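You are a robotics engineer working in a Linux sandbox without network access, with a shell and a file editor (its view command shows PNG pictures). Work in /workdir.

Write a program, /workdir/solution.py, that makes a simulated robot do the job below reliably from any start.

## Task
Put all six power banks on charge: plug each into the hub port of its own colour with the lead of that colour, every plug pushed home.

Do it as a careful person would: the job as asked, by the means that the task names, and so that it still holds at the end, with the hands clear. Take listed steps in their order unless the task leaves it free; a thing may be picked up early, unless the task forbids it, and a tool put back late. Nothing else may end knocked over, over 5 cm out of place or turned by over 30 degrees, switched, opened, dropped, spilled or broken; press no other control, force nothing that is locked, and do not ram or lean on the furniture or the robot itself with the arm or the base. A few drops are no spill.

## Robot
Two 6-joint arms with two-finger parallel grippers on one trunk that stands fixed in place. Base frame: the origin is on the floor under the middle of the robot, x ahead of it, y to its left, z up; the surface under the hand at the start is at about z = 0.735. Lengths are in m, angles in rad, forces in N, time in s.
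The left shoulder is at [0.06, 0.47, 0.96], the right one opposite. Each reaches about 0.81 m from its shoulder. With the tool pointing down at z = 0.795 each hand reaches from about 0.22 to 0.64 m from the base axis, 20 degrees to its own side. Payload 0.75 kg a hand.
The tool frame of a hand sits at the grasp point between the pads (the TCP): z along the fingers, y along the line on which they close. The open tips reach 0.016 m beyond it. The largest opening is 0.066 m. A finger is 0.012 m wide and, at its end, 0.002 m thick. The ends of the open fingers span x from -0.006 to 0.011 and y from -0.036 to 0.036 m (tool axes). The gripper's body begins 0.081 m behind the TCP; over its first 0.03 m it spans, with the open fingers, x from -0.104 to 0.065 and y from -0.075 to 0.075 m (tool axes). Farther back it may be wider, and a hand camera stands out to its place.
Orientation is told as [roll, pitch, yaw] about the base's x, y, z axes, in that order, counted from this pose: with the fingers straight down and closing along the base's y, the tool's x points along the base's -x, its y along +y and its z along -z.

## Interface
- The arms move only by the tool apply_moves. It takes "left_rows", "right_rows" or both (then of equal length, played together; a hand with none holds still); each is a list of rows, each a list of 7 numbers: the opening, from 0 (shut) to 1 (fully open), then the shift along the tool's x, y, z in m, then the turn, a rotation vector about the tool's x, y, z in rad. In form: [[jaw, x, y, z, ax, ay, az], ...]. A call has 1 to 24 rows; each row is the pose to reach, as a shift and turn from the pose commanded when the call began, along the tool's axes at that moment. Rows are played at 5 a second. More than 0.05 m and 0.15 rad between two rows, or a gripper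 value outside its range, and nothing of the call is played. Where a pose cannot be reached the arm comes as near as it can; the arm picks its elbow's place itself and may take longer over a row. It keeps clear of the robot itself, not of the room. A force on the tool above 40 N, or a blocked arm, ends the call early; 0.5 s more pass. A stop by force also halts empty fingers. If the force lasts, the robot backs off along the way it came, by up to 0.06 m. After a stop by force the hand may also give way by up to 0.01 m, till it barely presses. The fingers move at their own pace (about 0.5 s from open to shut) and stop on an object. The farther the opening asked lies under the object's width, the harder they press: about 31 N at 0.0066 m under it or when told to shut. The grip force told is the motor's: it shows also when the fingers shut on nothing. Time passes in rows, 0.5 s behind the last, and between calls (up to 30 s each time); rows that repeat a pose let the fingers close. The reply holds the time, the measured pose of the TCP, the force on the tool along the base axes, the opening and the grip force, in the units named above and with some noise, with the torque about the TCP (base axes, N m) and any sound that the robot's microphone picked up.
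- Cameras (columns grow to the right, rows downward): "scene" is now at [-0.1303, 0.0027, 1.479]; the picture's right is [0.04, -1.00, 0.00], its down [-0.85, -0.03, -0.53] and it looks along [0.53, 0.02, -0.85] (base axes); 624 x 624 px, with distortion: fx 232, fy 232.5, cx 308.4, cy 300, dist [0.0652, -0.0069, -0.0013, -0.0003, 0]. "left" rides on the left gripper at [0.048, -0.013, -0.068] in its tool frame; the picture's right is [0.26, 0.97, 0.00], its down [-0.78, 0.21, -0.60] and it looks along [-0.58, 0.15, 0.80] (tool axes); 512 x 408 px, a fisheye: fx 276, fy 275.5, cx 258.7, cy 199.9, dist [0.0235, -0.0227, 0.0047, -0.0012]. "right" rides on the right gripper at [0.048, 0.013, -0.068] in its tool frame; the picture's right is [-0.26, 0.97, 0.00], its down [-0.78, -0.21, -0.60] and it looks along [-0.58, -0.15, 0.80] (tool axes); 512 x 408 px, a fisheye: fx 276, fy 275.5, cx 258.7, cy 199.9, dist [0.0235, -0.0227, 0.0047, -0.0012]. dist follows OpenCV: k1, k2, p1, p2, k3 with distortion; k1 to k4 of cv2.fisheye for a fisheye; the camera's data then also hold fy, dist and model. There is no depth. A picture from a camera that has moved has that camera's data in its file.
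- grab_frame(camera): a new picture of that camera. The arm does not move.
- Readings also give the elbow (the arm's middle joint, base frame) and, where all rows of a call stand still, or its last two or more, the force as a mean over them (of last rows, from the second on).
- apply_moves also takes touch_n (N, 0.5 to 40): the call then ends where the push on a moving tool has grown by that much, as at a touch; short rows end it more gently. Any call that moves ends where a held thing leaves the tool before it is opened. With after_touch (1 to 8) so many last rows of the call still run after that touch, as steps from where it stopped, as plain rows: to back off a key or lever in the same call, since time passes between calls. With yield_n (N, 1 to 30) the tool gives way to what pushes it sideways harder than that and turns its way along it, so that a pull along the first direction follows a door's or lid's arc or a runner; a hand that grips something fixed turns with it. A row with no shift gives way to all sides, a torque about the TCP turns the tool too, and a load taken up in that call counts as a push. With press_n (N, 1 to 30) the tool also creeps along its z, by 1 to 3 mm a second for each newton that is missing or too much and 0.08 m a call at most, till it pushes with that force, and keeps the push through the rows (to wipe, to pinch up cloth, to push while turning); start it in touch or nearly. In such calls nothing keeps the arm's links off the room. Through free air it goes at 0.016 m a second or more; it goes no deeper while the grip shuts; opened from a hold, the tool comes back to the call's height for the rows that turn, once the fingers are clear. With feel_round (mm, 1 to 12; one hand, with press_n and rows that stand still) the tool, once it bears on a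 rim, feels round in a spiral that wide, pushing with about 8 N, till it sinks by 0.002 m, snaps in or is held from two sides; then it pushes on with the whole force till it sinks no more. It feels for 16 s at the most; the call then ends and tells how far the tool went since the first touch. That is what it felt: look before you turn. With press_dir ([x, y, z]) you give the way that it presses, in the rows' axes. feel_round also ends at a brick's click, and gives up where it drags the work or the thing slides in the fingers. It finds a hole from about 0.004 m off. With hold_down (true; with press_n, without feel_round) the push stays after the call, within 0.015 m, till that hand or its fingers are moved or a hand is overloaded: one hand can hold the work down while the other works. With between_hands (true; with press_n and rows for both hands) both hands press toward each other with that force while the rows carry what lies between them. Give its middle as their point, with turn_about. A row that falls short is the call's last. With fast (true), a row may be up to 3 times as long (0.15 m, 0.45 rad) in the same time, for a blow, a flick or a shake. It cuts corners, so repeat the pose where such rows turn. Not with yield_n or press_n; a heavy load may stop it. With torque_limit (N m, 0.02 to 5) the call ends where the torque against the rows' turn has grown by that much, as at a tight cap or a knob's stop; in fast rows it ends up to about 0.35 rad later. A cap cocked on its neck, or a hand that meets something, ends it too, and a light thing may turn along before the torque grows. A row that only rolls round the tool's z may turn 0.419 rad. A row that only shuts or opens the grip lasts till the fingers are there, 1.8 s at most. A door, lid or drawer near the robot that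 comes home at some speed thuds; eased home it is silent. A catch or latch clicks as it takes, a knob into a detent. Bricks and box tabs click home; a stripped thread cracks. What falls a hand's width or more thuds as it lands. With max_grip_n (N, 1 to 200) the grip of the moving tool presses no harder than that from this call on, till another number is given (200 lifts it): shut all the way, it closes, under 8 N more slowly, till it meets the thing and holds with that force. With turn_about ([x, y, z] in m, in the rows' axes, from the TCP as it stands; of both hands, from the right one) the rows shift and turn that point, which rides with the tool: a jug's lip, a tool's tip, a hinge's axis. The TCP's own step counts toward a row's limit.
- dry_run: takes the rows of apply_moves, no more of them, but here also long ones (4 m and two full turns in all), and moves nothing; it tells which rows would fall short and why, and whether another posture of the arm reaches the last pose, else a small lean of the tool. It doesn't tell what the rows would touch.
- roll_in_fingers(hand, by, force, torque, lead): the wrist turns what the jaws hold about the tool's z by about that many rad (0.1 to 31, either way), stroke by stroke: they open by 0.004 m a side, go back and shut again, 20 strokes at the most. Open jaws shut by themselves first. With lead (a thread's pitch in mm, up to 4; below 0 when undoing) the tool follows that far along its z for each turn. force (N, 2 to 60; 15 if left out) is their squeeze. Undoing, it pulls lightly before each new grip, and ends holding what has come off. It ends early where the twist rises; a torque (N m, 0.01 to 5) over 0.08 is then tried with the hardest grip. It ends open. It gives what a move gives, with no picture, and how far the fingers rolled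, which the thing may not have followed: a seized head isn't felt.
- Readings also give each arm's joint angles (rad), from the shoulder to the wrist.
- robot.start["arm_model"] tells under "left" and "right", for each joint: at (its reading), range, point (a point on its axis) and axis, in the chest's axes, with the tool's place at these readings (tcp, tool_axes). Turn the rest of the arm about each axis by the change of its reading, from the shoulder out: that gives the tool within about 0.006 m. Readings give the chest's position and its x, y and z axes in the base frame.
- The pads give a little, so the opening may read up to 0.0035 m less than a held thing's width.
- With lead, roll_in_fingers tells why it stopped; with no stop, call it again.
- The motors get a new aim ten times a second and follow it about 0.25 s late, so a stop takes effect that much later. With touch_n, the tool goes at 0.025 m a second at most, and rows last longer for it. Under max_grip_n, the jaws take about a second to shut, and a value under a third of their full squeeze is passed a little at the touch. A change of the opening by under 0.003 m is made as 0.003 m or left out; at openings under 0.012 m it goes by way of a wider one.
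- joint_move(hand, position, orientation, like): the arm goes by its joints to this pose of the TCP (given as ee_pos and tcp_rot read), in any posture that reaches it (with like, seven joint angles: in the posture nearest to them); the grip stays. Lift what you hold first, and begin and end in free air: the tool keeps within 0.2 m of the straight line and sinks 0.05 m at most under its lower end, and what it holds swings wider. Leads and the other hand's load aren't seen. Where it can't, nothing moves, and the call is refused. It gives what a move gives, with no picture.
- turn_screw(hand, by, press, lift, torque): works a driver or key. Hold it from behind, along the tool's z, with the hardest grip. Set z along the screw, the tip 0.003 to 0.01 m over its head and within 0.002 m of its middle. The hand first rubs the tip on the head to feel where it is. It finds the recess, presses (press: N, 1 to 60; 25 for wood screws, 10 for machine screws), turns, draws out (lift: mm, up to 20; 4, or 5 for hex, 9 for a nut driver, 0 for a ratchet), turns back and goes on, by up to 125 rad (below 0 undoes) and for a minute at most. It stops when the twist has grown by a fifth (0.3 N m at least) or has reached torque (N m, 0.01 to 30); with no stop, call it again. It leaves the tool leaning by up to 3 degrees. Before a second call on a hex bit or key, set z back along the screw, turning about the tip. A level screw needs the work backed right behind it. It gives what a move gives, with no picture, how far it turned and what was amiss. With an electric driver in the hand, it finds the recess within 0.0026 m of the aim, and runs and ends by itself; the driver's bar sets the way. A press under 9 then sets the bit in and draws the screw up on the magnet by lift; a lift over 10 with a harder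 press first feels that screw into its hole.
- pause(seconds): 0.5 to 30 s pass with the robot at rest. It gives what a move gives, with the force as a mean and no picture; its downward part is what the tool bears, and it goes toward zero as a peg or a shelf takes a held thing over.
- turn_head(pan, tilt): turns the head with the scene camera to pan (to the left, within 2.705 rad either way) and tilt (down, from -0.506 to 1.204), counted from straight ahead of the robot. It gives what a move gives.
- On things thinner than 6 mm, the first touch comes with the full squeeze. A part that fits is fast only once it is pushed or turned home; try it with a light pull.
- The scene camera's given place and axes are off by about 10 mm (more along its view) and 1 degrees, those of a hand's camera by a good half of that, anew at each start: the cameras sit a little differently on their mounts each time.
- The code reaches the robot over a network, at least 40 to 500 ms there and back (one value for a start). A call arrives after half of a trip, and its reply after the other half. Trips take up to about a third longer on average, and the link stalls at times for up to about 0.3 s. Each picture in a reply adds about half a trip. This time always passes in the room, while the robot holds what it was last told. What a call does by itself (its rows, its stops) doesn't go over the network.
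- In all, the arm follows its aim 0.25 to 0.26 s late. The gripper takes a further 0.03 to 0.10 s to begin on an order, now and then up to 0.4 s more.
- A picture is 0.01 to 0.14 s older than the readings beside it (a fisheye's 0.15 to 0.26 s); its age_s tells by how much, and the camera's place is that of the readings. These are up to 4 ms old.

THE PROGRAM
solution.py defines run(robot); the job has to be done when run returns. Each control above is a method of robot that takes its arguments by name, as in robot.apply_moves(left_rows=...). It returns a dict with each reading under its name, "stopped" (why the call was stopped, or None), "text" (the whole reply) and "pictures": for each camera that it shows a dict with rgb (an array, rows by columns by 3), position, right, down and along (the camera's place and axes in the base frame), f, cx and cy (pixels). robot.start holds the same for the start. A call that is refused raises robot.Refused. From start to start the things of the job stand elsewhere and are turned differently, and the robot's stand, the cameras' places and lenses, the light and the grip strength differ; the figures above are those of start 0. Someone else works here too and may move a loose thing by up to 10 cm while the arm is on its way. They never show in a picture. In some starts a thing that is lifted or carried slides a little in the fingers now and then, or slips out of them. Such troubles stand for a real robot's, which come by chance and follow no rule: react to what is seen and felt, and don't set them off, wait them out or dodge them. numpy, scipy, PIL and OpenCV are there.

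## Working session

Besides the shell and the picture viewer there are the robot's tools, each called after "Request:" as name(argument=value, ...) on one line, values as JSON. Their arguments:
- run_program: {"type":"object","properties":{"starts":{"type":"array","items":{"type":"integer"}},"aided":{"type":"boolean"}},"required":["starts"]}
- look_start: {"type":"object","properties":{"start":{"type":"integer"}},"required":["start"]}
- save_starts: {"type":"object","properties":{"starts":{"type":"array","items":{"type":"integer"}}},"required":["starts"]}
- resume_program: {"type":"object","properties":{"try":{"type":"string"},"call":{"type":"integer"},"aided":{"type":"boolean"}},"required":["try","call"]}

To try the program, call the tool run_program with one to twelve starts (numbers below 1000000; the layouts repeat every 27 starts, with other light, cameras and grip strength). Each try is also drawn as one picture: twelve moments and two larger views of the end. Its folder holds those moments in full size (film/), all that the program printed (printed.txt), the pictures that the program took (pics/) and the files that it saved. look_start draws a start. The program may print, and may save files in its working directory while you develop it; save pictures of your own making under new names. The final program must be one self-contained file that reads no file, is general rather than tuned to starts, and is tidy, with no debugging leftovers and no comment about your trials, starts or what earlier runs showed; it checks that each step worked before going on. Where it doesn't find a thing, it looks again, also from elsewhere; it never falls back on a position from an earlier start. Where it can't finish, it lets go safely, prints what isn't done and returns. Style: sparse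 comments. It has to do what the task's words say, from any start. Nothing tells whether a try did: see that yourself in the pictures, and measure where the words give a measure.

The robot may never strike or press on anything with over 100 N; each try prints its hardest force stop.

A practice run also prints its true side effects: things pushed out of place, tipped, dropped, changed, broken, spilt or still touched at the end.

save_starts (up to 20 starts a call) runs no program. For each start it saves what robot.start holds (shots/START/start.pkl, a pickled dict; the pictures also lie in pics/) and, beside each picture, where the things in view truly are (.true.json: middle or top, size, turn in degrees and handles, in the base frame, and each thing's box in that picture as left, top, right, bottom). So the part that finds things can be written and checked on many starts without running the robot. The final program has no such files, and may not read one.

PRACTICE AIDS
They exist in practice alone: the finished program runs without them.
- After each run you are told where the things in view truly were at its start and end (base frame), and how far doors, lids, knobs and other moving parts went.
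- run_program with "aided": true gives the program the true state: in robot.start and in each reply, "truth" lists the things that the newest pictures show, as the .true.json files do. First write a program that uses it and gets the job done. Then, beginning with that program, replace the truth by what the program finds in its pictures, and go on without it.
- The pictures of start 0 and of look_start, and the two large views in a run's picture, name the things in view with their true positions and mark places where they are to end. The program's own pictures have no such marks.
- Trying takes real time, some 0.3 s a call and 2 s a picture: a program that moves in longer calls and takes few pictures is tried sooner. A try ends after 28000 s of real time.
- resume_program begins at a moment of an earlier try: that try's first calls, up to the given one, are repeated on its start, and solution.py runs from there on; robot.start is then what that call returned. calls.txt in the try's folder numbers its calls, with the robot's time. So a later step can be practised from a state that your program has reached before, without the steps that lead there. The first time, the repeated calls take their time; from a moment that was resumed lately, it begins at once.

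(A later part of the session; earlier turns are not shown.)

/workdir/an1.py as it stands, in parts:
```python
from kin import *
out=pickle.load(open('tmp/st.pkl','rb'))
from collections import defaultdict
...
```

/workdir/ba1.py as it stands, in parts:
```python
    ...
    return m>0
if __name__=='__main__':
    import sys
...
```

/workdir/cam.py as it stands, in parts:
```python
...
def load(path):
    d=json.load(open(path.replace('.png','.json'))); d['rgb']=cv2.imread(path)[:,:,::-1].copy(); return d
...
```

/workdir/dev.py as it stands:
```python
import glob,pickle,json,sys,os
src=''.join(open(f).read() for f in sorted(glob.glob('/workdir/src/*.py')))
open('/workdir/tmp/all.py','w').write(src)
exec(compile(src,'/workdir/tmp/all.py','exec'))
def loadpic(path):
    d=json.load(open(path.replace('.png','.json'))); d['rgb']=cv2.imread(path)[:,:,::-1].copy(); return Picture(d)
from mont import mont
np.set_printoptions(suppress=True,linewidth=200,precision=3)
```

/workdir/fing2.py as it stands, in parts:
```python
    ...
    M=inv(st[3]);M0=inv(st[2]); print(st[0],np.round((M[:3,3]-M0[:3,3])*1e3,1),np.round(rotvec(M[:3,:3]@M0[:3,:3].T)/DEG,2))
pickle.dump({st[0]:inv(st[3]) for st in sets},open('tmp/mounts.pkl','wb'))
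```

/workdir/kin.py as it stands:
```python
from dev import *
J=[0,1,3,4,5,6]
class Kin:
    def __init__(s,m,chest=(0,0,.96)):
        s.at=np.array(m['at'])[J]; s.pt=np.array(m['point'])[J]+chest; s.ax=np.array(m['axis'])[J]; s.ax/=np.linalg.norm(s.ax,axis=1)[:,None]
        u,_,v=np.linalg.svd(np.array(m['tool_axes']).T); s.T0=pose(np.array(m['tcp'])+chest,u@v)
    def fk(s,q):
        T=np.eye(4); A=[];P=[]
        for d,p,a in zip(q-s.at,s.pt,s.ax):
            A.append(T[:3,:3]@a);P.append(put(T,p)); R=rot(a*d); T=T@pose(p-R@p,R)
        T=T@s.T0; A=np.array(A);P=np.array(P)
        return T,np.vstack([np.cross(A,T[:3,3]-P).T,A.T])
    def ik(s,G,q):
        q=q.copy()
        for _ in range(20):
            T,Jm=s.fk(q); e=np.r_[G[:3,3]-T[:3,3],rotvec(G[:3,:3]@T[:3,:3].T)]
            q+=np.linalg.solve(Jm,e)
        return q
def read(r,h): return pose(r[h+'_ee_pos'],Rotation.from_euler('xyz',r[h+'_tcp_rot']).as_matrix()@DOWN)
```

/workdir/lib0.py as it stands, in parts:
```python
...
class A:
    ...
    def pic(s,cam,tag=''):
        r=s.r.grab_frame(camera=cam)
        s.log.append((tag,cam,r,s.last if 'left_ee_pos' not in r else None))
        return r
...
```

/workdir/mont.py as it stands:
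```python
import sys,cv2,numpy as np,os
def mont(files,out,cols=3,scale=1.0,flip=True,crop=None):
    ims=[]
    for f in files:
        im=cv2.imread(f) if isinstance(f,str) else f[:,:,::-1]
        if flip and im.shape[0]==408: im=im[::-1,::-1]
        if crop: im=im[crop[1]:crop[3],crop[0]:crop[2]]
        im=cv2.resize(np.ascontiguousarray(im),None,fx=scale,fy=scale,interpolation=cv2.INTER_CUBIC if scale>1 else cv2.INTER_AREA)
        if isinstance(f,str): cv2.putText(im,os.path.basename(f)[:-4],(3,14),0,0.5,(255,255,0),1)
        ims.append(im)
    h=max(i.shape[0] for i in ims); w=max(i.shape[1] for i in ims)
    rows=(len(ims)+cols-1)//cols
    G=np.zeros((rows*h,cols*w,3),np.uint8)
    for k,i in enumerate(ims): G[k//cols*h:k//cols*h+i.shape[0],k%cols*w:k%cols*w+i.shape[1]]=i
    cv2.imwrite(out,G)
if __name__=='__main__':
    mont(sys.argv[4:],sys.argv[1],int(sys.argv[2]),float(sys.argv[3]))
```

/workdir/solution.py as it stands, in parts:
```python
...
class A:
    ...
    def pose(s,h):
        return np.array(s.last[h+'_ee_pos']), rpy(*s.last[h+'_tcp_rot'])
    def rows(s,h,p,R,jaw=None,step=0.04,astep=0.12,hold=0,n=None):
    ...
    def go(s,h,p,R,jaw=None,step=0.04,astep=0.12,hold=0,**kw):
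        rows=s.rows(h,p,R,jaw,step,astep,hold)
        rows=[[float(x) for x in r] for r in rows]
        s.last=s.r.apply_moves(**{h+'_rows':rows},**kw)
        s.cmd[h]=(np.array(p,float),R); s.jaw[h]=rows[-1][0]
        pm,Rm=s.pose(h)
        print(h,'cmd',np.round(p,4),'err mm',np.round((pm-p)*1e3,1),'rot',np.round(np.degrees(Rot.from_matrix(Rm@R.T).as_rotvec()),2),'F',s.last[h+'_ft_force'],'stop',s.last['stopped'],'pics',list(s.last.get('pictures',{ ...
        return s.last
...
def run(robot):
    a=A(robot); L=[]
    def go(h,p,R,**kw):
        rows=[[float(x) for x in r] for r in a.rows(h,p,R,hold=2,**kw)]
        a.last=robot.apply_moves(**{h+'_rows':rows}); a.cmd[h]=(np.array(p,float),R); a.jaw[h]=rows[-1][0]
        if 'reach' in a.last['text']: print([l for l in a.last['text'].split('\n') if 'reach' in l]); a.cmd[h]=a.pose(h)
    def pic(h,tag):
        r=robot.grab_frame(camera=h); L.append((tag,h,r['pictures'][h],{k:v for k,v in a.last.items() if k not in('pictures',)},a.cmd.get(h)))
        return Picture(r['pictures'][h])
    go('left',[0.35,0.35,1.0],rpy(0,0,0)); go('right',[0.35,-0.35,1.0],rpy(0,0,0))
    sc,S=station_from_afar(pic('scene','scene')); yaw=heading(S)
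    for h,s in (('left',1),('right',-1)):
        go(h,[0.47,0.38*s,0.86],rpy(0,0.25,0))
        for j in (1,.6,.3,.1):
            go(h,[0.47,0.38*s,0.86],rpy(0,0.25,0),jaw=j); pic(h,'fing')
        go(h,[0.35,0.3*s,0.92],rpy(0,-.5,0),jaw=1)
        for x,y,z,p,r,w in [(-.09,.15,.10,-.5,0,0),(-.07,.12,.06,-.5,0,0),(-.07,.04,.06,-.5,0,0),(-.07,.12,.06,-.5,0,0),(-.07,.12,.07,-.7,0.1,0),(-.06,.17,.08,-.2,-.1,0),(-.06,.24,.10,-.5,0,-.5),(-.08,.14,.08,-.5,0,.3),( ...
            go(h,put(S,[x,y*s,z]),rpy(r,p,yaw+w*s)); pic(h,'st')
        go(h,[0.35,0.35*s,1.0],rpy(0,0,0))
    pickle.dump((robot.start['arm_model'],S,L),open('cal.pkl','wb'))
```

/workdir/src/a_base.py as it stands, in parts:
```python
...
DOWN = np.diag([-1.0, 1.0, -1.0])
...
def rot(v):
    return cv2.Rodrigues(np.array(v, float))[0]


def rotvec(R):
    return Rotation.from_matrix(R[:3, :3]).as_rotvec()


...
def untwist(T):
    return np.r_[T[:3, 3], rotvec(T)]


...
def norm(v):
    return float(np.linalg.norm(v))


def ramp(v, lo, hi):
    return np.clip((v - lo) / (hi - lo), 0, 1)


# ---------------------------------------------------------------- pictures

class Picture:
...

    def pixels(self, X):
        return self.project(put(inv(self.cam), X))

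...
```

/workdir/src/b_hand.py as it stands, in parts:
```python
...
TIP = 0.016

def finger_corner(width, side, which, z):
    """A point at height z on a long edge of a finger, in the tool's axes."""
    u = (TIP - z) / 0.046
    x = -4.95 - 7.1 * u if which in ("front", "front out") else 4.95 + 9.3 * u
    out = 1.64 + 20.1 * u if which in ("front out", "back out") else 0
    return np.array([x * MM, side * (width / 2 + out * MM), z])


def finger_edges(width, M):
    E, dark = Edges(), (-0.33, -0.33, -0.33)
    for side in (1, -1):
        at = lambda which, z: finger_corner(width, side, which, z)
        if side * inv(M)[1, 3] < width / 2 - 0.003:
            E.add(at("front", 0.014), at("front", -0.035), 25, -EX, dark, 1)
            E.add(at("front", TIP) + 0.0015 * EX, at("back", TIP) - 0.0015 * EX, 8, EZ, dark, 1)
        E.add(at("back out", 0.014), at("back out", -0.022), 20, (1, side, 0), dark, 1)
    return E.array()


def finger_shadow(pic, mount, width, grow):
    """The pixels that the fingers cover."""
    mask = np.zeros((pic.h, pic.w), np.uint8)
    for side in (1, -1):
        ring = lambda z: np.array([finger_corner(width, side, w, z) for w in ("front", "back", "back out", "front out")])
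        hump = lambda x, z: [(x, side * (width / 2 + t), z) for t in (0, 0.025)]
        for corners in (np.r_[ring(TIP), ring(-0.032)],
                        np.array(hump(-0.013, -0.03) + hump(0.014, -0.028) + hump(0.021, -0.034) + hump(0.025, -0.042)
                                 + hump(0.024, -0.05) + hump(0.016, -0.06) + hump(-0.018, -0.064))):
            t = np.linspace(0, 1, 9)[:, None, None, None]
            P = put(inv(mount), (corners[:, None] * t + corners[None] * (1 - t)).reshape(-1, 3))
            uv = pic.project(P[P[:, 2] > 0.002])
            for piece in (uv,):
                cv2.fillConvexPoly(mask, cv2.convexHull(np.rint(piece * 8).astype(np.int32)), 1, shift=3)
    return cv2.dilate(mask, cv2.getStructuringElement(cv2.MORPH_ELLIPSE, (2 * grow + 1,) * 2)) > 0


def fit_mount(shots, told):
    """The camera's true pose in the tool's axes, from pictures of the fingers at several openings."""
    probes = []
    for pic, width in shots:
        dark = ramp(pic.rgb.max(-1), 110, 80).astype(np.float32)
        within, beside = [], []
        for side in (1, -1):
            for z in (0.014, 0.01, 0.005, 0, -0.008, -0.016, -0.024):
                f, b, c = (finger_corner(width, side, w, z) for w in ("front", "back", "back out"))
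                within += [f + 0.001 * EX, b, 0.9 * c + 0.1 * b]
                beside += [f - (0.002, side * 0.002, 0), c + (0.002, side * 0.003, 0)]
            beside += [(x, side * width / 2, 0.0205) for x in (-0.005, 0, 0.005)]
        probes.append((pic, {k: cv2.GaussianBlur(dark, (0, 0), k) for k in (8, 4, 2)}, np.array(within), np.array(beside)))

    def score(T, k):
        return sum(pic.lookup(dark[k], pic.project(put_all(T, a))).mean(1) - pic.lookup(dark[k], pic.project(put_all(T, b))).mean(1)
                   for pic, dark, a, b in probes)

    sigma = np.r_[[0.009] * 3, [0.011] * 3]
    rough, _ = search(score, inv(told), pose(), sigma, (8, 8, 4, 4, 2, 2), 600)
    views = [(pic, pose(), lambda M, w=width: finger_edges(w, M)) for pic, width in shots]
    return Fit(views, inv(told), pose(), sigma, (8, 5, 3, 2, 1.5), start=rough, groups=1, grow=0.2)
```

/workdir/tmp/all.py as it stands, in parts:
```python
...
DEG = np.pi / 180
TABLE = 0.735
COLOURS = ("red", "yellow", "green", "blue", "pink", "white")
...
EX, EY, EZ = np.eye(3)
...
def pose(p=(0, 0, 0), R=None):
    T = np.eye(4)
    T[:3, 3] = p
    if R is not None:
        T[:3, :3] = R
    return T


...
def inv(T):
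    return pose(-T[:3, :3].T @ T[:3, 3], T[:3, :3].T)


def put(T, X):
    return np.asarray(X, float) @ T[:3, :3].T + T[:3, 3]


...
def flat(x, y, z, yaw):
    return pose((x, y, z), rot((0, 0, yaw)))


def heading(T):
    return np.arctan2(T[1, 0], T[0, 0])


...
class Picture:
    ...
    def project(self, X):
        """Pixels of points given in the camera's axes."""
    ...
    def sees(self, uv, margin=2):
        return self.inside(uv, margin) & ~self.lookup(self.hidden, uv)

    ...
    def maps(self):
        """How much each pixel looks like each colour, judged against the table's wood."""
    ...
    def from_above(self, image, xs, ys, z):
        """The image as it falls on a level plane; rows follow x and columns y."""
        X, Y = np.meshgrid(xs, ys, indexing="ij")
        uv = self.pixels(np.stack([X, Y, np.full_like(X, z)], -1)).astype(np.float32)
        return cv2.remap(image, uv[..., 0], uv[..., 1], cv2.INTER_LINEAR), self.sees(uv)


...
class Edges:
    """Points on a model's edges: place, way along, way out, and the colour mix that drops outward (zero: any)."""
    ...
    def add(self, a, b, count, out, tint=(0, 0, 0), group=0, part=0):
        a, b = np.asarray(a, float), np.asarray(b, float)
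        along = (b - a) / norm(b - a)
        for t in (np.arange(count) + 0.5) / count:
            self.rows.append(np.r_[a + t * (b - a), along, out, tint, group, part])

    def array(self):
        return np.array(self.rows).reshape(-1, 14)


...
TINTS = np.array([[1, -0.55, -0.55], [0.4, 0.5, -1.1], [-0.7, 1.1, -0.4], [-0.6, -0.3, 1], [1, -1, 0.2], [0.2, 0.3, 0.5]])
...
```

```bash
cd /workdir; python3 - <<'E'
s=open('src/b_hand.py').read()
a=s.index('def finger_corner'); b=s.index('def fit_mount')
s=s[:a]+'''def finger_corner(width, side, which, z):
    """A point at height z on a long edge of a finger, in the tool's axes."""
    d = TIP - z
    x = -0.0049 - 0.36 * d if which.startswith("front") else 0.0049 + 0.2 * d
    out = 0.0017 + 0.443 * d if which.endswith("out") else 0.1 * d
    return np.array([x, side * (width / 2 + out), z])


def finger_edges(width, M):
    E, dark = Edges(), (-0.33, -0.33, -0.33)
    for side in (1, -1):
        at = lambda which, z: finger_corner(width, side, which, z)
        if side * inv(M)[1, 3] < width / 2 - 0.003:
            E.add(at("front", 0.014), at("front", -0.035), 25, -EX, dark, 1)
            E.add(at("front", TIP) + 0.0015 * EX, at("back", TIP) - 0.0015 * EX, 8, EZ, dark, 1)
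        E.add(at("back out", 0.014), at("back out", -0.022), 20, (1, side, 0), dark, 1)
    return E.array()


def finger_shadow(pic, mount, width, grow):
    """The pixels that the fingers cover."""
    mask = np.zeros((pic.h, pic.w), np.uint8)
    profile = ((-0.02, -0.026), (0.013, -0.026), (0.02, -0.033), (0.024, -0.042), (0.023, -0.05), (0.016, -0.06), (-0.033, -0.062))
    for side in (1, -1):
        blade = [finger_corner(width, side, w, z) for w in ("front", "back", "back out", "front out") for z in (TIP, -0.03)]
        root = [(x, side * (width / 2 + out), z) for x, z in profile for out in (0.1 * (TIP - z), 0.032)]
        for corners in (np.array(blade), np.array(root)):
            t = np.linspace(0, 1, 9)[:, None, None, None]
            P = put(inv(mount), (corners[:, None] * t + corners[None] * (1 - t)).reshape(-1, 3))
            outline = cv2.convexHull(np.rint(8 * pic.project(P[P[:, 2] > 0.002])).astype(np.int32))
            cv2.fillConvexPoly(mask, outline, 1, shift=3)
    return cv2.dilate(mask, cv2.getStructuringElement(cv2.MORPH_ELLIPSE, (2 * grow + 1,) * 2)) > 0


'''+s[b:]
open('src/b_hand.py','w').write(s)
E
cat > t_f.py <<'E'
from kin import *
ims=[]
for r in sorted(glob.glob('runs/009*/cal.pkl')):
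    m,S,L=pickle.load(open(r,'rb'))
    for h in ('left','right'):
        V=[(Picture(l[2]),l[3][h+'_width']) for l in L if l[0]=='fing' and l[1]==h]
        l=[l for l in L if l[0]=='fing' and l[1]==h][0]; M0=inv(read(l[3],h))@V[0][0].told
        f=fit_mount([V[0],V[1]],M0); M=inv(f.pose)
        print(r,h,np.round((M[:3,3]-M0[:3,3])*1e3,1),np.round(f.spread[:6]*1e3,2),round(f.share,2))
        if r[5:16] in('009_start0/','009_start3/','009_start8/'):
          for p,w in V[1:3]:
            im=(255*(p.rgb/255)**.6).astype(np.uint8); sh=finger_shadow(p,M,w,0); im[cv2.morphologyEx(sh.astype(np.uint8),cv2.MORPH_GRADIENT,np.ones((2,2)))>0]=(255,0,255); ims.append(im)
mont(ims,'tmp/a.png',4,.8)
E
python3 t_f.py
```

```text
runs/009_start0/cal.pkl left [-0.4  3.6 -1.4] [0.22 0.19 0.23 2.12 2.28 0.8 ] 0.95
runs/009_start0/cal.pkl right [-10.8   2.5   0.9] [0.17 0.17 0.2  1.84 1.76 0.67] 0.99
runs/009_start15/cal.pkl left [-2.3 -1.6 -4.8] [0.2  0.19 0.24 2.11 2.13 0.79] 0.98
runs/009_start15/cal.pkl right [-8.8  7.2 10. ] [0.23 0.17 0.2  1.84 2.32 0.72] 0.98
runs/009_start2/cal.pkl left [-3.  -3.3 -2.4] [0.2  0.18 0.23 2.04 2.06 0.77] 1.0
runs/009_start2/cal.pkl right [-0.5 -0.2 -1.6] [0.23 0.21 0.25 2.32 2.41 0.91] 0.92
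runs/009_start22/cal.pkl left [-8.  -1.   3.8] [0.18 0.16 0.19 1.87 1.85 0.69] 0.99
runs/009_start22/cal.pkl right [-0.6  3.7 -6.5] [0.22 0.21 0.25 2.33 2.26 0.85] 0.93
runs/009_start3/cal.pkl left [-5.5 -3.2 15.7] [0.17 0.13 0.15 1.63 1.8  0.68] 1.0
runs/009_start3/cal.pkl right [-16.8   3.4  12.9] [0.14 0.15 0.16 1.63 1.51 0.62] 0.95
runs/009_start8/cal.pkl left [ 0.2 -9.4  4.9] [0.26 0.17 0.22 2.06 2.69 0.93] 0.99
runs/009_start8/cal.pkl right [ 3.1 -1.  -0.2] [0.23 0.18 0.23 2.13 2.32 0.86] 1.0
```

View /workdir/tmp/a.png

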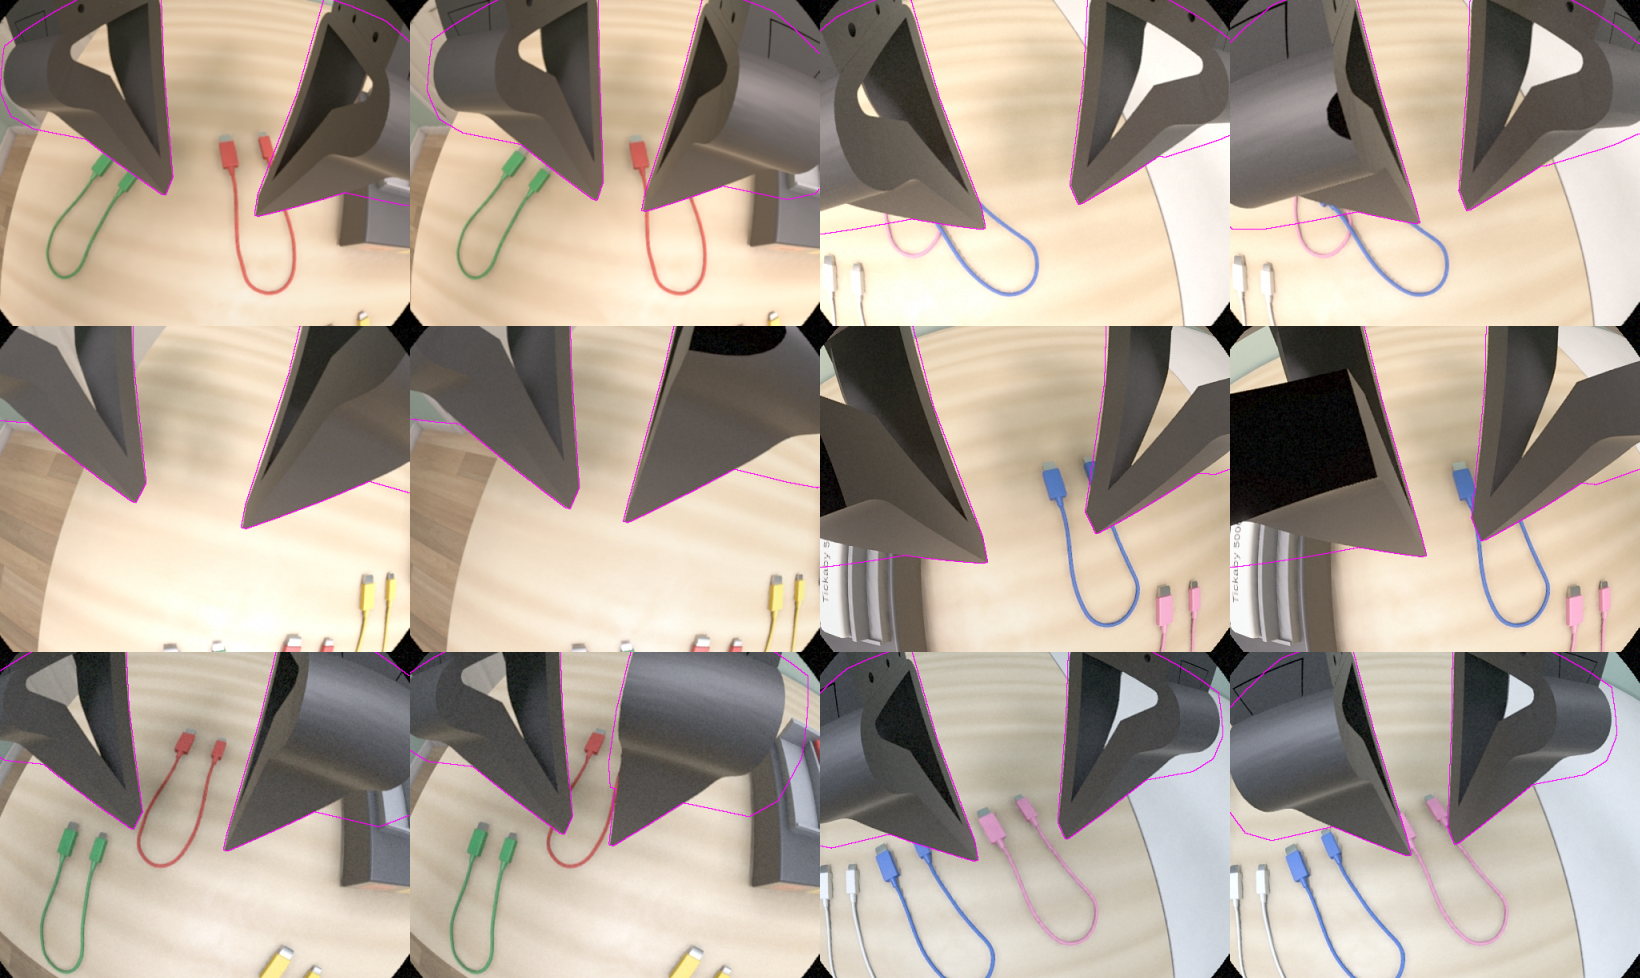

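```bash
cd /workdir; sed -i 's/(0.1 \* (TIP - z), 0.032)/(0.1 * (TIP - z), 0.028)/' src/b_hand.py; python3 - <<'E'
from dev import *
ims=[]
def crop(f,x,y,w,h,s):
    im=cv2.imread(f)[::-1,::-1][y:y+h,x:x+w]; return cv2.resize(np.ascontiguousarray(im),None,fx=s,fy=s,interpolation=cv2.INTER_CUBIC)[:,:,::-1]
ims=[crop('runs/005_start0/pics/010_left.png',210,165,110,140,4),crop('runs/009_start0/pics/019_left.png',125,300,110,108,4),crop('runs/009_start0/pics/019_left.png',220,300,110,108,4),crop('runs/006_start0/pics/026_left.png',120,200,80,110,5)]
mont(ims,'tmp/a.png',4,1,flip=False)
E
```

```text
(no output)
```

View /workdir/tmp/a.png

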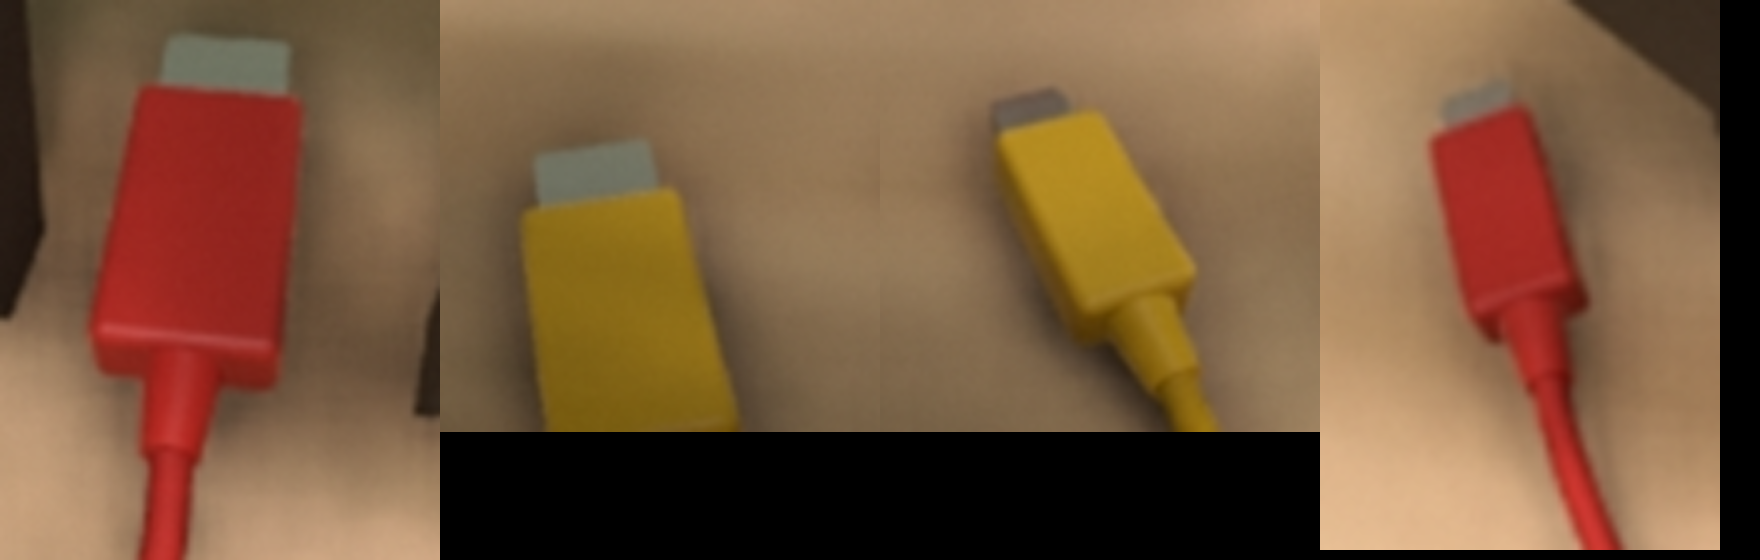

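```bash
cd /workdir; cat > an2.py <<'E'
from kin import *
for r in sorted(glob.glob('runs/009*/cal.pkl'))[:4]:
    m,S,L=pickle.load(open(r,'rb'))
    for h in ('left','right'):
        K=Kin(m[h]); X=[];Y=[]
        for l in L:
            if l[1]!=h: continue
            rd=l[3]; T=read(rd,h); q=K.ik(T,np.array(rd[h+'_joint angles'])[J]); qc=K.ik(pose(*l[4]),q)
            if 'reach' in rd['text']: break
            Jm=K.fk(q)[1]; X.append(q-qc); Y.append(Jm.T@np.r_[rd[h+'_mean force'],rd[h+'_torque']])
        X=np.array(X);Y=np.array(Y); o=[]
        for j in range(6):
            A=np.c_[Y[:,j],np.ones(len(Y))]; c=np.linalg.lstsq(A,X[:,j],rcond=None)[0]; o.append('K%5.0f o%5.1f e%3.1f r%4.1f'%(1/c[0],c[1]*1e3,np.std(A@c-X[:,j])*1e3,np.ptp(X[:,j])*1e3))
        print(r[9:16],h[0],len(X),' | '.join(o))
E
python3 an2.py
```

```text
start0/ l 13 K  142 o -0.5 e2.9 r12.1 | K  174 o -0.5 e7.4 r29.3 | K  252 o -4.0 e5.1 r30.1 | K  -19 o -4.4 e12.1 r56.5 | K -272 o  2.1 e3.2 r17.8 | K   19 o  3.7 e12.2 r50.8
start0/ r 13 K 4506 o  0.3 e2.4 r 8.7 | K  110 o -2.5 e8.0 r37.0 | K  440 o  1.0 e5.4 r24.4 | K  -29 o  2.7 e10.2 r30.3 | K -604 o -0.1 e3.9 r13.5 | K   30 o  2.1 e5.0 r17.9
start15 l 6 K  240 o  0.6 e0.4 r 4.9 | K -103 o -2.0 e3.1 r 9.5 | K  113 o-15.2 e7.1 r22.4 | K  -15 o  7.6 e4.4 r19.1 | K -122 o 10.1 e4.2 r13.3 | K  -22 o -3.7 e4.4 r15.8
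start15 r 13 K  165 o  2.3 e2.4 r10.7 | K  132 o -0.7 e8.1 r32.1 | K  281 o -6.5 e8.5 r40.1 | K  -46 o  7.9 e8.6 r34.2 | K 1656 o  0.5 e5.5 r17.6 | K  -72 o -3.1 e8.5 r32.9
start2/ l 8 K-5328 o  1.5 e3.0 r 9.0 | K -235 o -3.2 e7.3 r23.5 | K  599 o  8.4 e15.7 r45.3 | K  -49 o  7.3 e9.4 r23.4 | K 1204 o -7.9 e7.4 r20.7 | K   12 o -0.8 e7.9 r31.4
start2/ r 7 K -926 o -1.9 e1.8 r 6.1 | K  217 o -8.2 e2.8 r10.5 | K  355 o -5.0 e3.4 r16.4 | K  -54 o  5.7 e3.0 r12.4 | K  988 o  3.4 e2.8 r 8.3 | K   -7 o -7.1 e1.7 r17.5
start22 l 6 K  138 o  5.8 e1.5 r 8.5 | K  677 o -4.5 e3.9 r10.8 | K-1403 o  9.1 e3.3 r11.5 | K  -26 o 12.8 e2.2 r15.0 | K  878 o -8.6 e1.4 r 4.3 | K  -41 o -1.1 e0.9 r 2.7
start22 r 11 K  431 o  1.8 e3.9 r13.7 | K  146 o  2.2 e6.5 r27.9 | K  312 o -8.6 e4.6 r25.7 | K  -33 o -3.7 e4.3 r18.6 | K 4806 o  5.2 e3.9 r13.7 | K  -16 o  5.4 e5.7 r29.4
```

```bash
cd /workdir; cat > src/d_arm.py <<'E'


# ---------------------------------------------------------------- the arms

JOINTS = [0, 1, 3, 4, 5, 6]
FULL = 0.066


def between(A, B, t):
    return pose(A[:3, 3] + t * (B[:3, 3] - A[:3, 3]), A[:3, :3] @ rot(t * rotvec(A[:3, :3].T @ B[:3, :3])))


def steps(A, B, shift, turn):
    d = untwist(inv(A) @ B)
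    n = int(max(1, np.ceil(norm(d[:3]) / shift), np.ceil(norm(d[3:]) / turn)))
    return [between(A, B, (k + 1) / n) for k in range(n)]


def moved(T, by):
    return pose(T[:3, 3] + by, T[:3, :3])


class Arm:
    """One arm.  Poses given to it are true ones; `skew` and `shift` tell how its readings differ from them."""

    def __init__(self, robot, hand):
        self.robot, self.hand, self.side = robot, hand, 1 if hand == "left" else -1
        start = robot.start
        model = start["arm_model"][hand]
        chest = pose(start["chest position"], np.array(start["chest axes"]).T)
        self.zero, self.range = np.array(model["at"])[JOINTS], np.array(model["range"])[JOINTS]
        self.points = put(chest, np.array(model["point"])[JOINTS])
        self.axes = np.array(model["axis"])[JOINTS] @ chest[:3, :3].T
        self.axes /= np.linalg.norm(self.axes, axis=1, keepdims=True)
        self.rest = self.reading(start)
        self.skew, self.shift, self.mount, self.jaw = np.eye(3), np.zeros(3), None, 1.0
        # By how much each joint trails its command when it last went down (row 0) or up (row 1).
        self.lags = np.array([[3, 18, 8, 3, 3, 3], [-3, -5, -8, -3, -3, -3]]) * 1e-3
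        self.note(start)
        self.aim, self.lag = self.read, np.zeros(6)

    def reading(self, reply):
        return pose(reply[self.hand + "_ee_pos"], Rotation.from_euler("xyz", reply[self.hand + "_tcp_rot"]).as_matrix() @ DOWN)

    def note(self, reply):
        of = lambda name: reply[self.hand + "_" + name]
        self.read, self.width, self.grip = self.reading(reply), of("width"), of("grasp_force")
        self.force = np.array(reply.get(self.hand + "_mean force", of("ft_force")))
        self.q = self.solve(self.read, np.array(of("joint angles"))[JOINTS])[0]

    @property
    def tool(self):
        return pose(self.read[:3, 3] + self.shift, self.skew @ self.read[:3, :3])

    def as_read(self, T):
        return pose(T[:3, 3] - self.shift, self.skew.T @ T[:3, :3])

    def forward(self, q):
        """The tool's pose at these joint angles, and its Jacobian."""
        T, axes, points = np.eye(4), [], []
        for angle, point, axis in zip(q - self.zero, self.points, self.axes):
            axes.append(T[:3, :3] @ axis)
            points.append(put(T, point))
            R = rot(axis * angle)
            T = T @ pose(point - R @ point, R)
        T = T @ self.rest
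        return T, np.vstack([np.cross(axes, T[:3, 3] - np.array(points)).T, np.array(axes).T])

    def solve(self, goal, q):
        """Joint angles near q for a pose as read, and whether they reach it."""
        for _ in range(25):
            T, J = self.forward(q)
            miss = np.r_[goal[:3, 3] - T[:3, 3], rotvec(goal[:3, :3] @ T[:3, :3].T)]
            if norm(miss) < 2e-5:
                break
            step = np.linalg.solve(J.T @ J + 1e-5 * np.eye(6), J.T @ miss)
            q = np.clip(q + step / max(1, norm(step) / 0.4), *self.range.T)
        return q, norm(miss) < 1e-3

    def rows(self, aims, jaw):
        return [[float(jaw), *map(float, untwist(inv(self.aim) @ T))] for T in aims]

    def play(self, aims, jaw=None, **how):
        """Plays commanded poses; tells whether all of them were gone through."""
        self.jaw = self.jaw if jaw is None else jaw
        aims = [T for A, B in zip([self.aim] + aims, aims) for T in steps(A, B, 0.048, 0.145)]
        for k in range(0, len(aims), 24):
            part = aims[k:k + 24]
            self.reply = self.robot.apply_moves(**{self.hand + "_rows": self.rows(part, self.jaw)}, **how)
            self.note(self.reply)
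            through = not self.reply["stopped"] and "out of reach" not in self.reply["text"]
            self.aim = part[-1] if through and "press_n" not in how else self.forward(self.q - self.lags.mean(0))[0]
            self.lag = self.q - self.solve(self.aim, self.q)[0]
            if not through:
                return False
        return True

    def move(self, *goals, jaw=None, step=0.03, rest=1, **how):
        """Goes through the poses in straight lines, each joint's command leading by what its friction takes."""
        path = [self.as_read(G) for G in goals]
        path = [T for A, B in zip([self.read] + path, path) for T in steps(A, B, step, 3.5 * step)]
        q, q0, lag, way, aims = self.q, self.q, self.lag, np.full(6, -1), []
        anchor = q
        for T in path:
            q = self.solve(T, q)[0]
            going = abs(q - anchor) > 6e-4
            way, anchor = np.where(going, q > anchor, way), np.where(going, q, anchor)
            lag = np.where(way < 0, lag, self.lags[way, range(6)])
            aims.append(self.forward(q - lag)[0])
        if not self.play(aims + aims[-1:] * rest, jaw, **how):
            return False
        for j in np.flatnonzero(way >= 0):
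            change = np.clip(self.lag[j] - lag[j], -0.02, 0.02)
            self.lags[way[j], j] += change
            self.lags[1 - way[j], j] += change * ramp(norm(q - q0), 0.03, 0.3) * 0.5
        self.lags[0] = np.maximum(self.lags[0], self.lags[1] + 0.001)
        return True

    def settle(self, goal, within=0.0005, tries=5, **how):
        for _ in range(tries):
            if not self.move(goal, **how):
                return False
            if norm(self.tool[:3, 3] - goal[:3, 3]) < within:
                break
        return True

    def swing(self, goal, like):
        """Goes by the joints through free air."""
        T = self.as_read(goal)
        angles = Rotation.from_matrix(T[:3, :3] @ DOWN).as_euler("xyz")
        self.note(self.robot.joint_move(hand=self.hand, position=T[:3, 3].tolist(), orientation=angles.tolist(), like=np.insert(like, 2, 0.0).tolist()))
        self.aim = T
        self.lag = self.q - self.solve(T, self.q)[0]

    def open_to(self, width, **how):
        self.play([self.aim] * 2, min(1.0, width / FULL), **how)

    def look(self):
        pic = Picture(self.robot.grab_frame(camera=self.hand)["pictures"][self.hand])
        if self.mount is not None:
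            pic.cam = self.tool @ self.mount
            pic.hidden = finger_shadow(pic, self.mount, self.width, 2)
        return pic


def upright(p, yaw=0.0, tilt=0.0):
    """A tool pose with the fingers pointing down, leaning forward by `tilt`."""
    return pose(p, rot((0, 0, yaw)) @ rot((0, -tilt, 0)) @ DOWN)
E
cat > src/c_tplug.py <<'E'


# ---------------------------------------------------------------- the plugs
# A plug's frame: in the middle of the face that the blade stands on, x along the blade, z out of a broad side.

WIDE, NARROW = 0, 1
BODY = np.array([(0.024, 0.016, 0.008), (0.021, 0.012, 0.008)])
BLADE = np.array([(0.011, 0.012, 0.0045), (0.007, 0.0083, 0.003)])
BOOT = [0.010, 0.0032, 0.0024]
ROUND = 0.001


def box_outline(E, eye, lo, hi, radius, tint, group):
    lo, hi = np.array(lo) + radius, np.array(hi) - radius
    for k in range(3):
        i, j = (k + 1) % 3, (k + 2) % 3
        for a in (-1, 1):
            for b in (-1, 1):
                p = lo.copy()
                p[i], p[j] = (hi if a > 0 else lo)[i], (hi if b > 0 else lo)[j]
                if (a * (eye - p)[i] > radius) != (b * (eye - p)[j] > radius):
                    along = np.eye(3)[k]
                    out = np.cross(along, eye - p)
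                    out *= np.sign(a * out[i] + b * out[j]) / norm(out)
                    length = hi[k] - lo[k]
                    E.add(p + radius * out, p + radius * out + length * along, max(2, round(length / 0.0015)), out, tint, group)


def plug_edges(kind, colour, M):
    eye, E, tint = inv(M)[:3, 3], Edges(), TINTS[colour]
    body, blade = BODY[kind], BLADE[kind]
    box_outline(E, eye, body * (-1, -0.5, -0.5), body * (0, 0.5, 0.5), ROUND, tint, 1)
    box_outline(E, eye, blade * (0, -0.5, -0.5), blade * (1, 0.5, 0.5), 0.0003, (0, 0, 0), 2)
    for side in (1, -1):
        out = side * np.cross(EX, eye) / (norm(eye[1:]) + 1e-9)
        E.add(-(body[0] + 0.001) * EX + BOOT[1] * out, -(body[0] + BOOT[0]) * EX + BOOT[2] * out, 6, out, tint, 3)
    E = E.array()
    # Drop points that lie in front of another part of the plug, or behind it.
    ray = E[:, :3] - eye
    line = E[:, None, :3] + (ray / np.linalg.norm(ray, axis=1, keepdims=True))[:, None] * np.linspace(-0.03, 0.03, 61)[:, None]
    x, y, z = line[..., 0], abs(line[..., 1]), abs(line[..., 2])
    pad = 0.0006
    in_body = ((x < pad) & (x > -body[0] - pad) & (y < body[1] / 2 + pad) & (z < body[2] / 2 + pad)).any(1)
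    in_boot = ((x < -body[0]) & (x > -body[0] - 2 * BOOT[0]) & (np.hypot(y, z) < BOOT[1] + pad)).any(1)
    return E[np.where(E[:, 12] == 1, ~in_boot, ~in_body)]
E
python3 - <<'E'
import re
s=open('/workdir/src/a_base.py').read()
s=s.replace('''    def pixels(self, X):''','''    def rays(self, uv):
        """Directions in the base frame that the pixels of a fisheye look along."""
        xy = (np.asarray(uv, float) - self.c) / self.f
        r = np.linalg.norm(xy, axis=-1, keepdims=True) + 1e-12
        t, k = r, self.k
        for _ in range(5):
            s = t * t
            t = r / (1 + s * (k[0] + s * (k[1] + s * (k[2] + s * k[3]))))
        return np.concatenate([xy / r * np.sin(t), np.cos(t)], -1) @ self.cam[:3, :3].T

    def pixels(self, X):''')
open('/workdir/src/a_base.py','w').write(s)
E
cat > build.py <<'E'
import glob,sys
src=''.join(open(f).read() for f in sorted(glob.glob('/workdir/src/*.py')))
for f in sys.argv[1:]: src+='\n'+open(f).read()
open('/workdir/solution.py','w').write(src)
E
python3 -c "
from dev import *
m,S,L=pickle.load(open('runs/009_start0/cal.pkl','rb')); print(m['left']); print(L[8][3].keys()); print(L[8][2].keys())"
```

```text
{'at': [0.45832, 0.06056, 0.0, 1.3926, 0.00052, 1.70414, 0.45693], 'range': [[-3.05433, 3.05433], [-1.81514, 1.22173], [0.0, 0.0], [0.03491, 3.10669], [-3.05433, 3.05433], [-1.8326, 2.19911], [-3.05433, 3.05433]], 'point': [[0.06, 0.47, -0.048], [0.06, 0.47, 0.0], [0.06, 0.47, 0.0], [0.1296, 0.4357, 0.2958], [0.3077, 0.3478, 0.3193], [0.3968, 0.3038, 0.331], [0.3953, 0.3045, 0.2263]], 'axis': [[0.0, 0.0, -1.0], [0.4424, 0.8968, 0.0], [0.0, 0.0, 0.0], [0.4424, 0.8968, 0.0], [-0.8906, 0.4394, -0.1173], [0.4425, 0.8968, -0.0005], [0.0143, -0.0066, 0.9999]], 'slides': [False, False, False, False, False, False, False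], 'tcp': [0.394, 0.3052, 0.1313], 'tool_axes': [[-0.9999, 0.0006, 0.0135], [0.0006, 1.0, 0.0065], [-0.0135, 0.0066, -0.9999]]}
dict_keys(['stopped', 'text', 'time', 'left_ee_pos', 'left_tcp_rot', 'left_ft_force', 'left_mean force', 'left_torque', 'left_width', 'left_grasp_force', 'left_joint angles', 'left_elbow', 'right_ee_pos', 'right_tcp_rot', 'right_ft_force', 'right_mean force', 'right_torque', 'right_width', 'right_grasp_force', 'right_joint angles', 'right_elbow', "left joints allow a turn about the tool's z of", 'chest position', 'chest axes', 'head pan, tilt', 'truth'])
dict_keys(['position', 'right', 'down', 'along', 'f', 'cx', 'cy', 'fy', 'dist', 'model', 'age_s', 'rgb'])
```

```bash
cd /workdir; python3 - <<'E'
s=open('/workdir/src/d_arm.py').read()
s=s.replace('''        self.rest = self.reading(start)
''','''        self.rest = chest @ pose(model["tcp"], Rotation.from_matrix(np.array(model["tool_axes"]).T).as_matrix())
''')
open('/workdir/src/d_arm.py','w').write(s)
E
cat >> src/c_tplug.py <<'E'


def lying(x, y, yaw, kind):
    """A plug flat on the table, with the middle of its body at x, y."""
    return flat(x, y, TABLE + BODY[kind][2] / 2, yaw) @ pose(BODY[kind][0] / 2 * EX)


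def plug_probes(kind, colour, M, gap):
    """Points that must show the plug's colour (+1) and points that must not (-1), with weights."""
    E = plug_edges(kind, colour, M)
    rim = E[E[:, 12] != 2]
    core = [(-t * BODY[kind][0], 0, 0) for t in (0.3, 0.5, 0.7)] + [(-BODY[kind][0] - t * BOOT[0], 0, 0) for t in (0.3, 0.6, 0.9, 1.2)]
    on, off = np.r_[rim[:, :3] - gap * rim[:, 6:9], np.repeat(core, 3, 0)], rim[:, :3] + gap * rim[:, 6:9]
    return np.r_[on, off], np.r_[np.full(len(on), 1 / len(on)), np.full(len(off), -1 / len(off))]


def colour_score(pic, image, P, weights):
    uv = pic.pixels(P)
    shade = cv2.remap(image, uv[..., 0].astype(np.float32), uv[..., 1].astype(np.float32), cv2.INTER_LINEAR)
    return np.where(pic.sees(uv), shade, 0.5 - 0.15 * np.sign(weights)) @ weights


def thick_spots(pic, colour, centre, radius):
    """Places on the table where the colour lies thicker than a cord."""
    cell = 0.001
    xs, ys = (np.arange(c - radius, c + radius, cell) for c in centre[:2])
    top, seen = pic.from_above(pic.maps[colour], xs, ys, TABLE + 0.005)
    fill = cv2.blur(top * seen, (11, 11))
    fill = cv2.GaussianBlur(fill, (0, 0), 3)
    peaks = np.argwhere((fill > 0.5) & (fill == cv2.dilate(fill, np.ones((15, 15)))))
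    spots = []
    for i, j in sorted(peaks, key=lambda p: -fill[p[0], p[1]]):
        spot = np.array([xs[i], ys[j]])
        if all(norm(spot - other) > 0.012 for other in spots):
            spots.append(spot)
    return spots


def plug_guesses(pic, colour, spot):
    """For each kind of plug, the score and the pose on the table that best explain the colour near a spot."""
    image, best = pic.maps[colour], []
    for kind in (WIDE, NARROW):
        def tried(x, y, yaw, span):
            X = lying(x, y, yaw, kind)
            P, weights = plug_probes(kind, colour, inv(pic.cam) @ X, 0.0013)
            grid = np.array([(a, b, 0) for a in np.linspace(-span, span, 7) for b in np.linspace(-span, span, 7)])
            scores = colour_score(pic, image, put(X, P) + grid[:, None], weights)
            k = scores.argmax()
            return scores[k], x + grid[k, 0], y + grid[k, 1], yaw

        rough = sorted((tried(*spot, yaw, 0.0048) for yaw in np.arange(0, 360, 15) * DEG), reverse=True)
        score, x, y, yaw = max(tried(x, y, yaw + d * DEG, 0.0018) for _, x, y, yaw in rough[:3] for d in (-5, 0, 5))
        best.append((score, lying(x, y, yaw, kind)))
    return best
E
cat > t_pl.py <<'E'
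from kin import *
import time
mounts=pickle.load(open('tmp/mounts.pkl','rb')); ST=pickle.load(open('tmp/st.pkl','rb'))
def draw(im,p,X,kind,col,c=(255,0,255),s=1):
    E=plug_edges(kind,col,inv(p.cam)@X)
    for uv in p.pixels(put(X,E[:,:3])): cv2.circle(im,tuple(np.rint(((uv+.5)*s-.5)*4).astype(int)),2,c,-1,shift=2)
if __name__=='__main__':
  ims=[]
  for r in sorted(glob.glob('runs/009*/cal.pkl')):
    m,S,L=pickle.load(open(r,'rb'))
    for h in ('left','right'):
        M=mounts[r[5:16]+h]; S1=[o for o in ST if o[0]==r and o[1]==h][1][4]
        skew=rot((0,0,heading(S1)))@S1[:3,:3].T
        l=[l for l in L if l[0]=='fing' and l[1]==h][0]
        p=Picture(l[2]); T=read(l[3],h); T=pose(T[:3,3]+(0,0,TABLE-S1[2,3]),skew@T[:3,:3]); p.cam=T@M; p.hidden=finger_shadow(p,M,l[3][h+'_width'],2)
        im=p.rgb.astype(np.uint8).copy(); t=time.time()
        for c in range(6):
            for sp in thick_spots(p,c,p.cam[:2,3],.2)[:4]:
                g=plug_guesses(p,c,sp); k=int(g[1][0]>g[0][0])
                print(r[9:16],h,COLOURS[c],sp,[round(float(a[0]),2) for a in g],round(heading(g[k][1])/DEG))
                if g[k][0]>.4: draw(im,p,g[k][1],k,c,(255,0,255) if k else (0,0,0))
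        ims.append(im); print(time.time()-t)
  mont(ims,'tmp/a.png',4,.9)
E
python3 t_pl.py
```

```text
start0/ left red [0.538 0.389] [0.94, 0.56] 20
start0/ left red [0.553 0.354] [0.66, 0.98] 20
start0/ left green [0.494 0.523] [0.49, 0.51] -15
start0/ left green [0.483 0.483] [0.4, 0.51] -15
0.9102709293365479
start0/ right blue [ 0.551 -0.323] [0.68, 0.92] 30
start0/ right pink [ 0.61  -0.308] [0.66, 0.79] 0
start0/ right white [ 0.335 -0.542] [0.23, 0.16] -155
start0/ right white [ 0.337 -0.559] [0.1, 0.09] 105
start0/ right white [ 0.345 -0.55 ] [0.03, 0.02] -55
start0/ right white [ 0.353 -0.559] [0.0, 0.0] -60
1.2455999851226807
start15 left red [0.489 0.256] [0.37, 0.44] 30
start15 left green [0.545 0.371] [0.96, 0.56] -15
start15 left green [0.534 0.335] [0.63, 0.98] -15
0.6868810653686523
start15 right blue [ 0.459 -0.413] [0.84, 0.64] 20
start15 right blue [ 0.475 -0.449] [0.68, 0.85] 20
start15 right pink [ 0.559 -0.452] [0.84, 0.56] -20
start15 right pink [ 0.55  -0.492] [0.68, 0.88] -20
start15 right pink [ 0.495 -0.185] [0.22, 0.31] -105
start15 right white [ 0.403 -0.308] [0.11, 0.19] 175
1.2565021514892578
start2/ left red [0.451 0.21 ] [0.84, 0.58] 15
start2/ left red [0.465 0.172] [0.62, 0.83] 10
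start2/ left green [0.426 0.322] [0.9, 0.58] 40
start2/ left green [0.452 0.292] [0.7, 0.95] 40
0.8080990314483643
start2/ right blue [ 0.476 -0.495] [0.79, 0.72] -15
start2/ right blue [ 0.468 -0.534] [0.65, 0.86] -15
start2/ right pink [ 0.453 -0.186] [0.29, 0.33] 15
start2/ right pink [ 0.509 -0.186] [0.33, 0.36] 10
start2/ right pink [ 0.35  -0.564] [0.94, 0.57] 5
start2/ right white [ 0.419 -0.258] [0.23, 0.12] 155
start2/ right white [ 0.431 -0.258] [0.14, 0.12] -90
start2/ right white [ 0.474 -0.258] [0.17, 0.14] -95
start2/ right white [ 0.486 -0.258] [0.16, 0.16] -95
1.6335694789886475
start22 left red [0.506 0.214] [0.32, 0.4] -5
start22 left green [0.607 0.304] [0.76, 0.51] -25
0.4721205234527588
start22 right blue [ 0.573 -0.386] [0.88, 0.55] -25
start22 right blue [ 0.559 -0.423] [0.65, 0.96] -25
start22 right white [ 0.472 -0.395] [0.74, 0.57] 35
start22 right white [ 0.497 -0.426] [0.61, 0.84] 30
0.8128063678741455
start3/ left yellow [0.439 0.231] [0.65, 0.93] 5
start3/ left yellow [0.447 0.203] [0.56, 0.67] 10
0.5025908946990967
start3/ right blue [ 0.52  -0.418] [0.89, 0.68] 0
start3/ right blue [ 0.521 -0.457] [0.66, 0.91] 0
start3/ right pink [ 0.379 -0.484] [0.83, 0.55] -15
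start3/ right pink [ 0.371 -0.525] [0.74, 0.88] -15
start3/ right white [ 0.46  -0.191] [0.29, 0.31] 155
start3/ right white [ 0.435 -0.241] [0.44, 0.55] 160
start3/ right white [ 0.458 -0.245] [0.37, 0.48] 180
1.421137809753418
start8/ left red [0.593 0.425] [0.93, 0.53] -5
start8/ left red [0.592 0.385] [0.66, 0.98] -5
start8/ left yellow [0.391 0.288] [0.5, 0.41] -20
start8/ left green [0.45  0.514] [0.79, 0.54] 5
start8/ left green [0.452 0.473] [0.71, 0.85] 5
1.0422096252441406
start8/ right blue [ 0.505 -0.262] [0.8, 0.59] 20
start8/ right pink [ 0.523 -0.373] [0.83, 0.49] 15
start8/ right pink [ 0.537 -0.411] [0.71, 0.82] 15
start8/ right white [ 0.326 -0.533] [0.17, 0.16] -155
start8/ right white [ 0.329 -0.546] [0.07, 0.07] -165
start8/ right white [ 0.331 -0.563] [0.1, 0.09] -75
start8/ right white [ 0.338 -0.538] [0.1, 0.04] 100
1.5655546188354492
```

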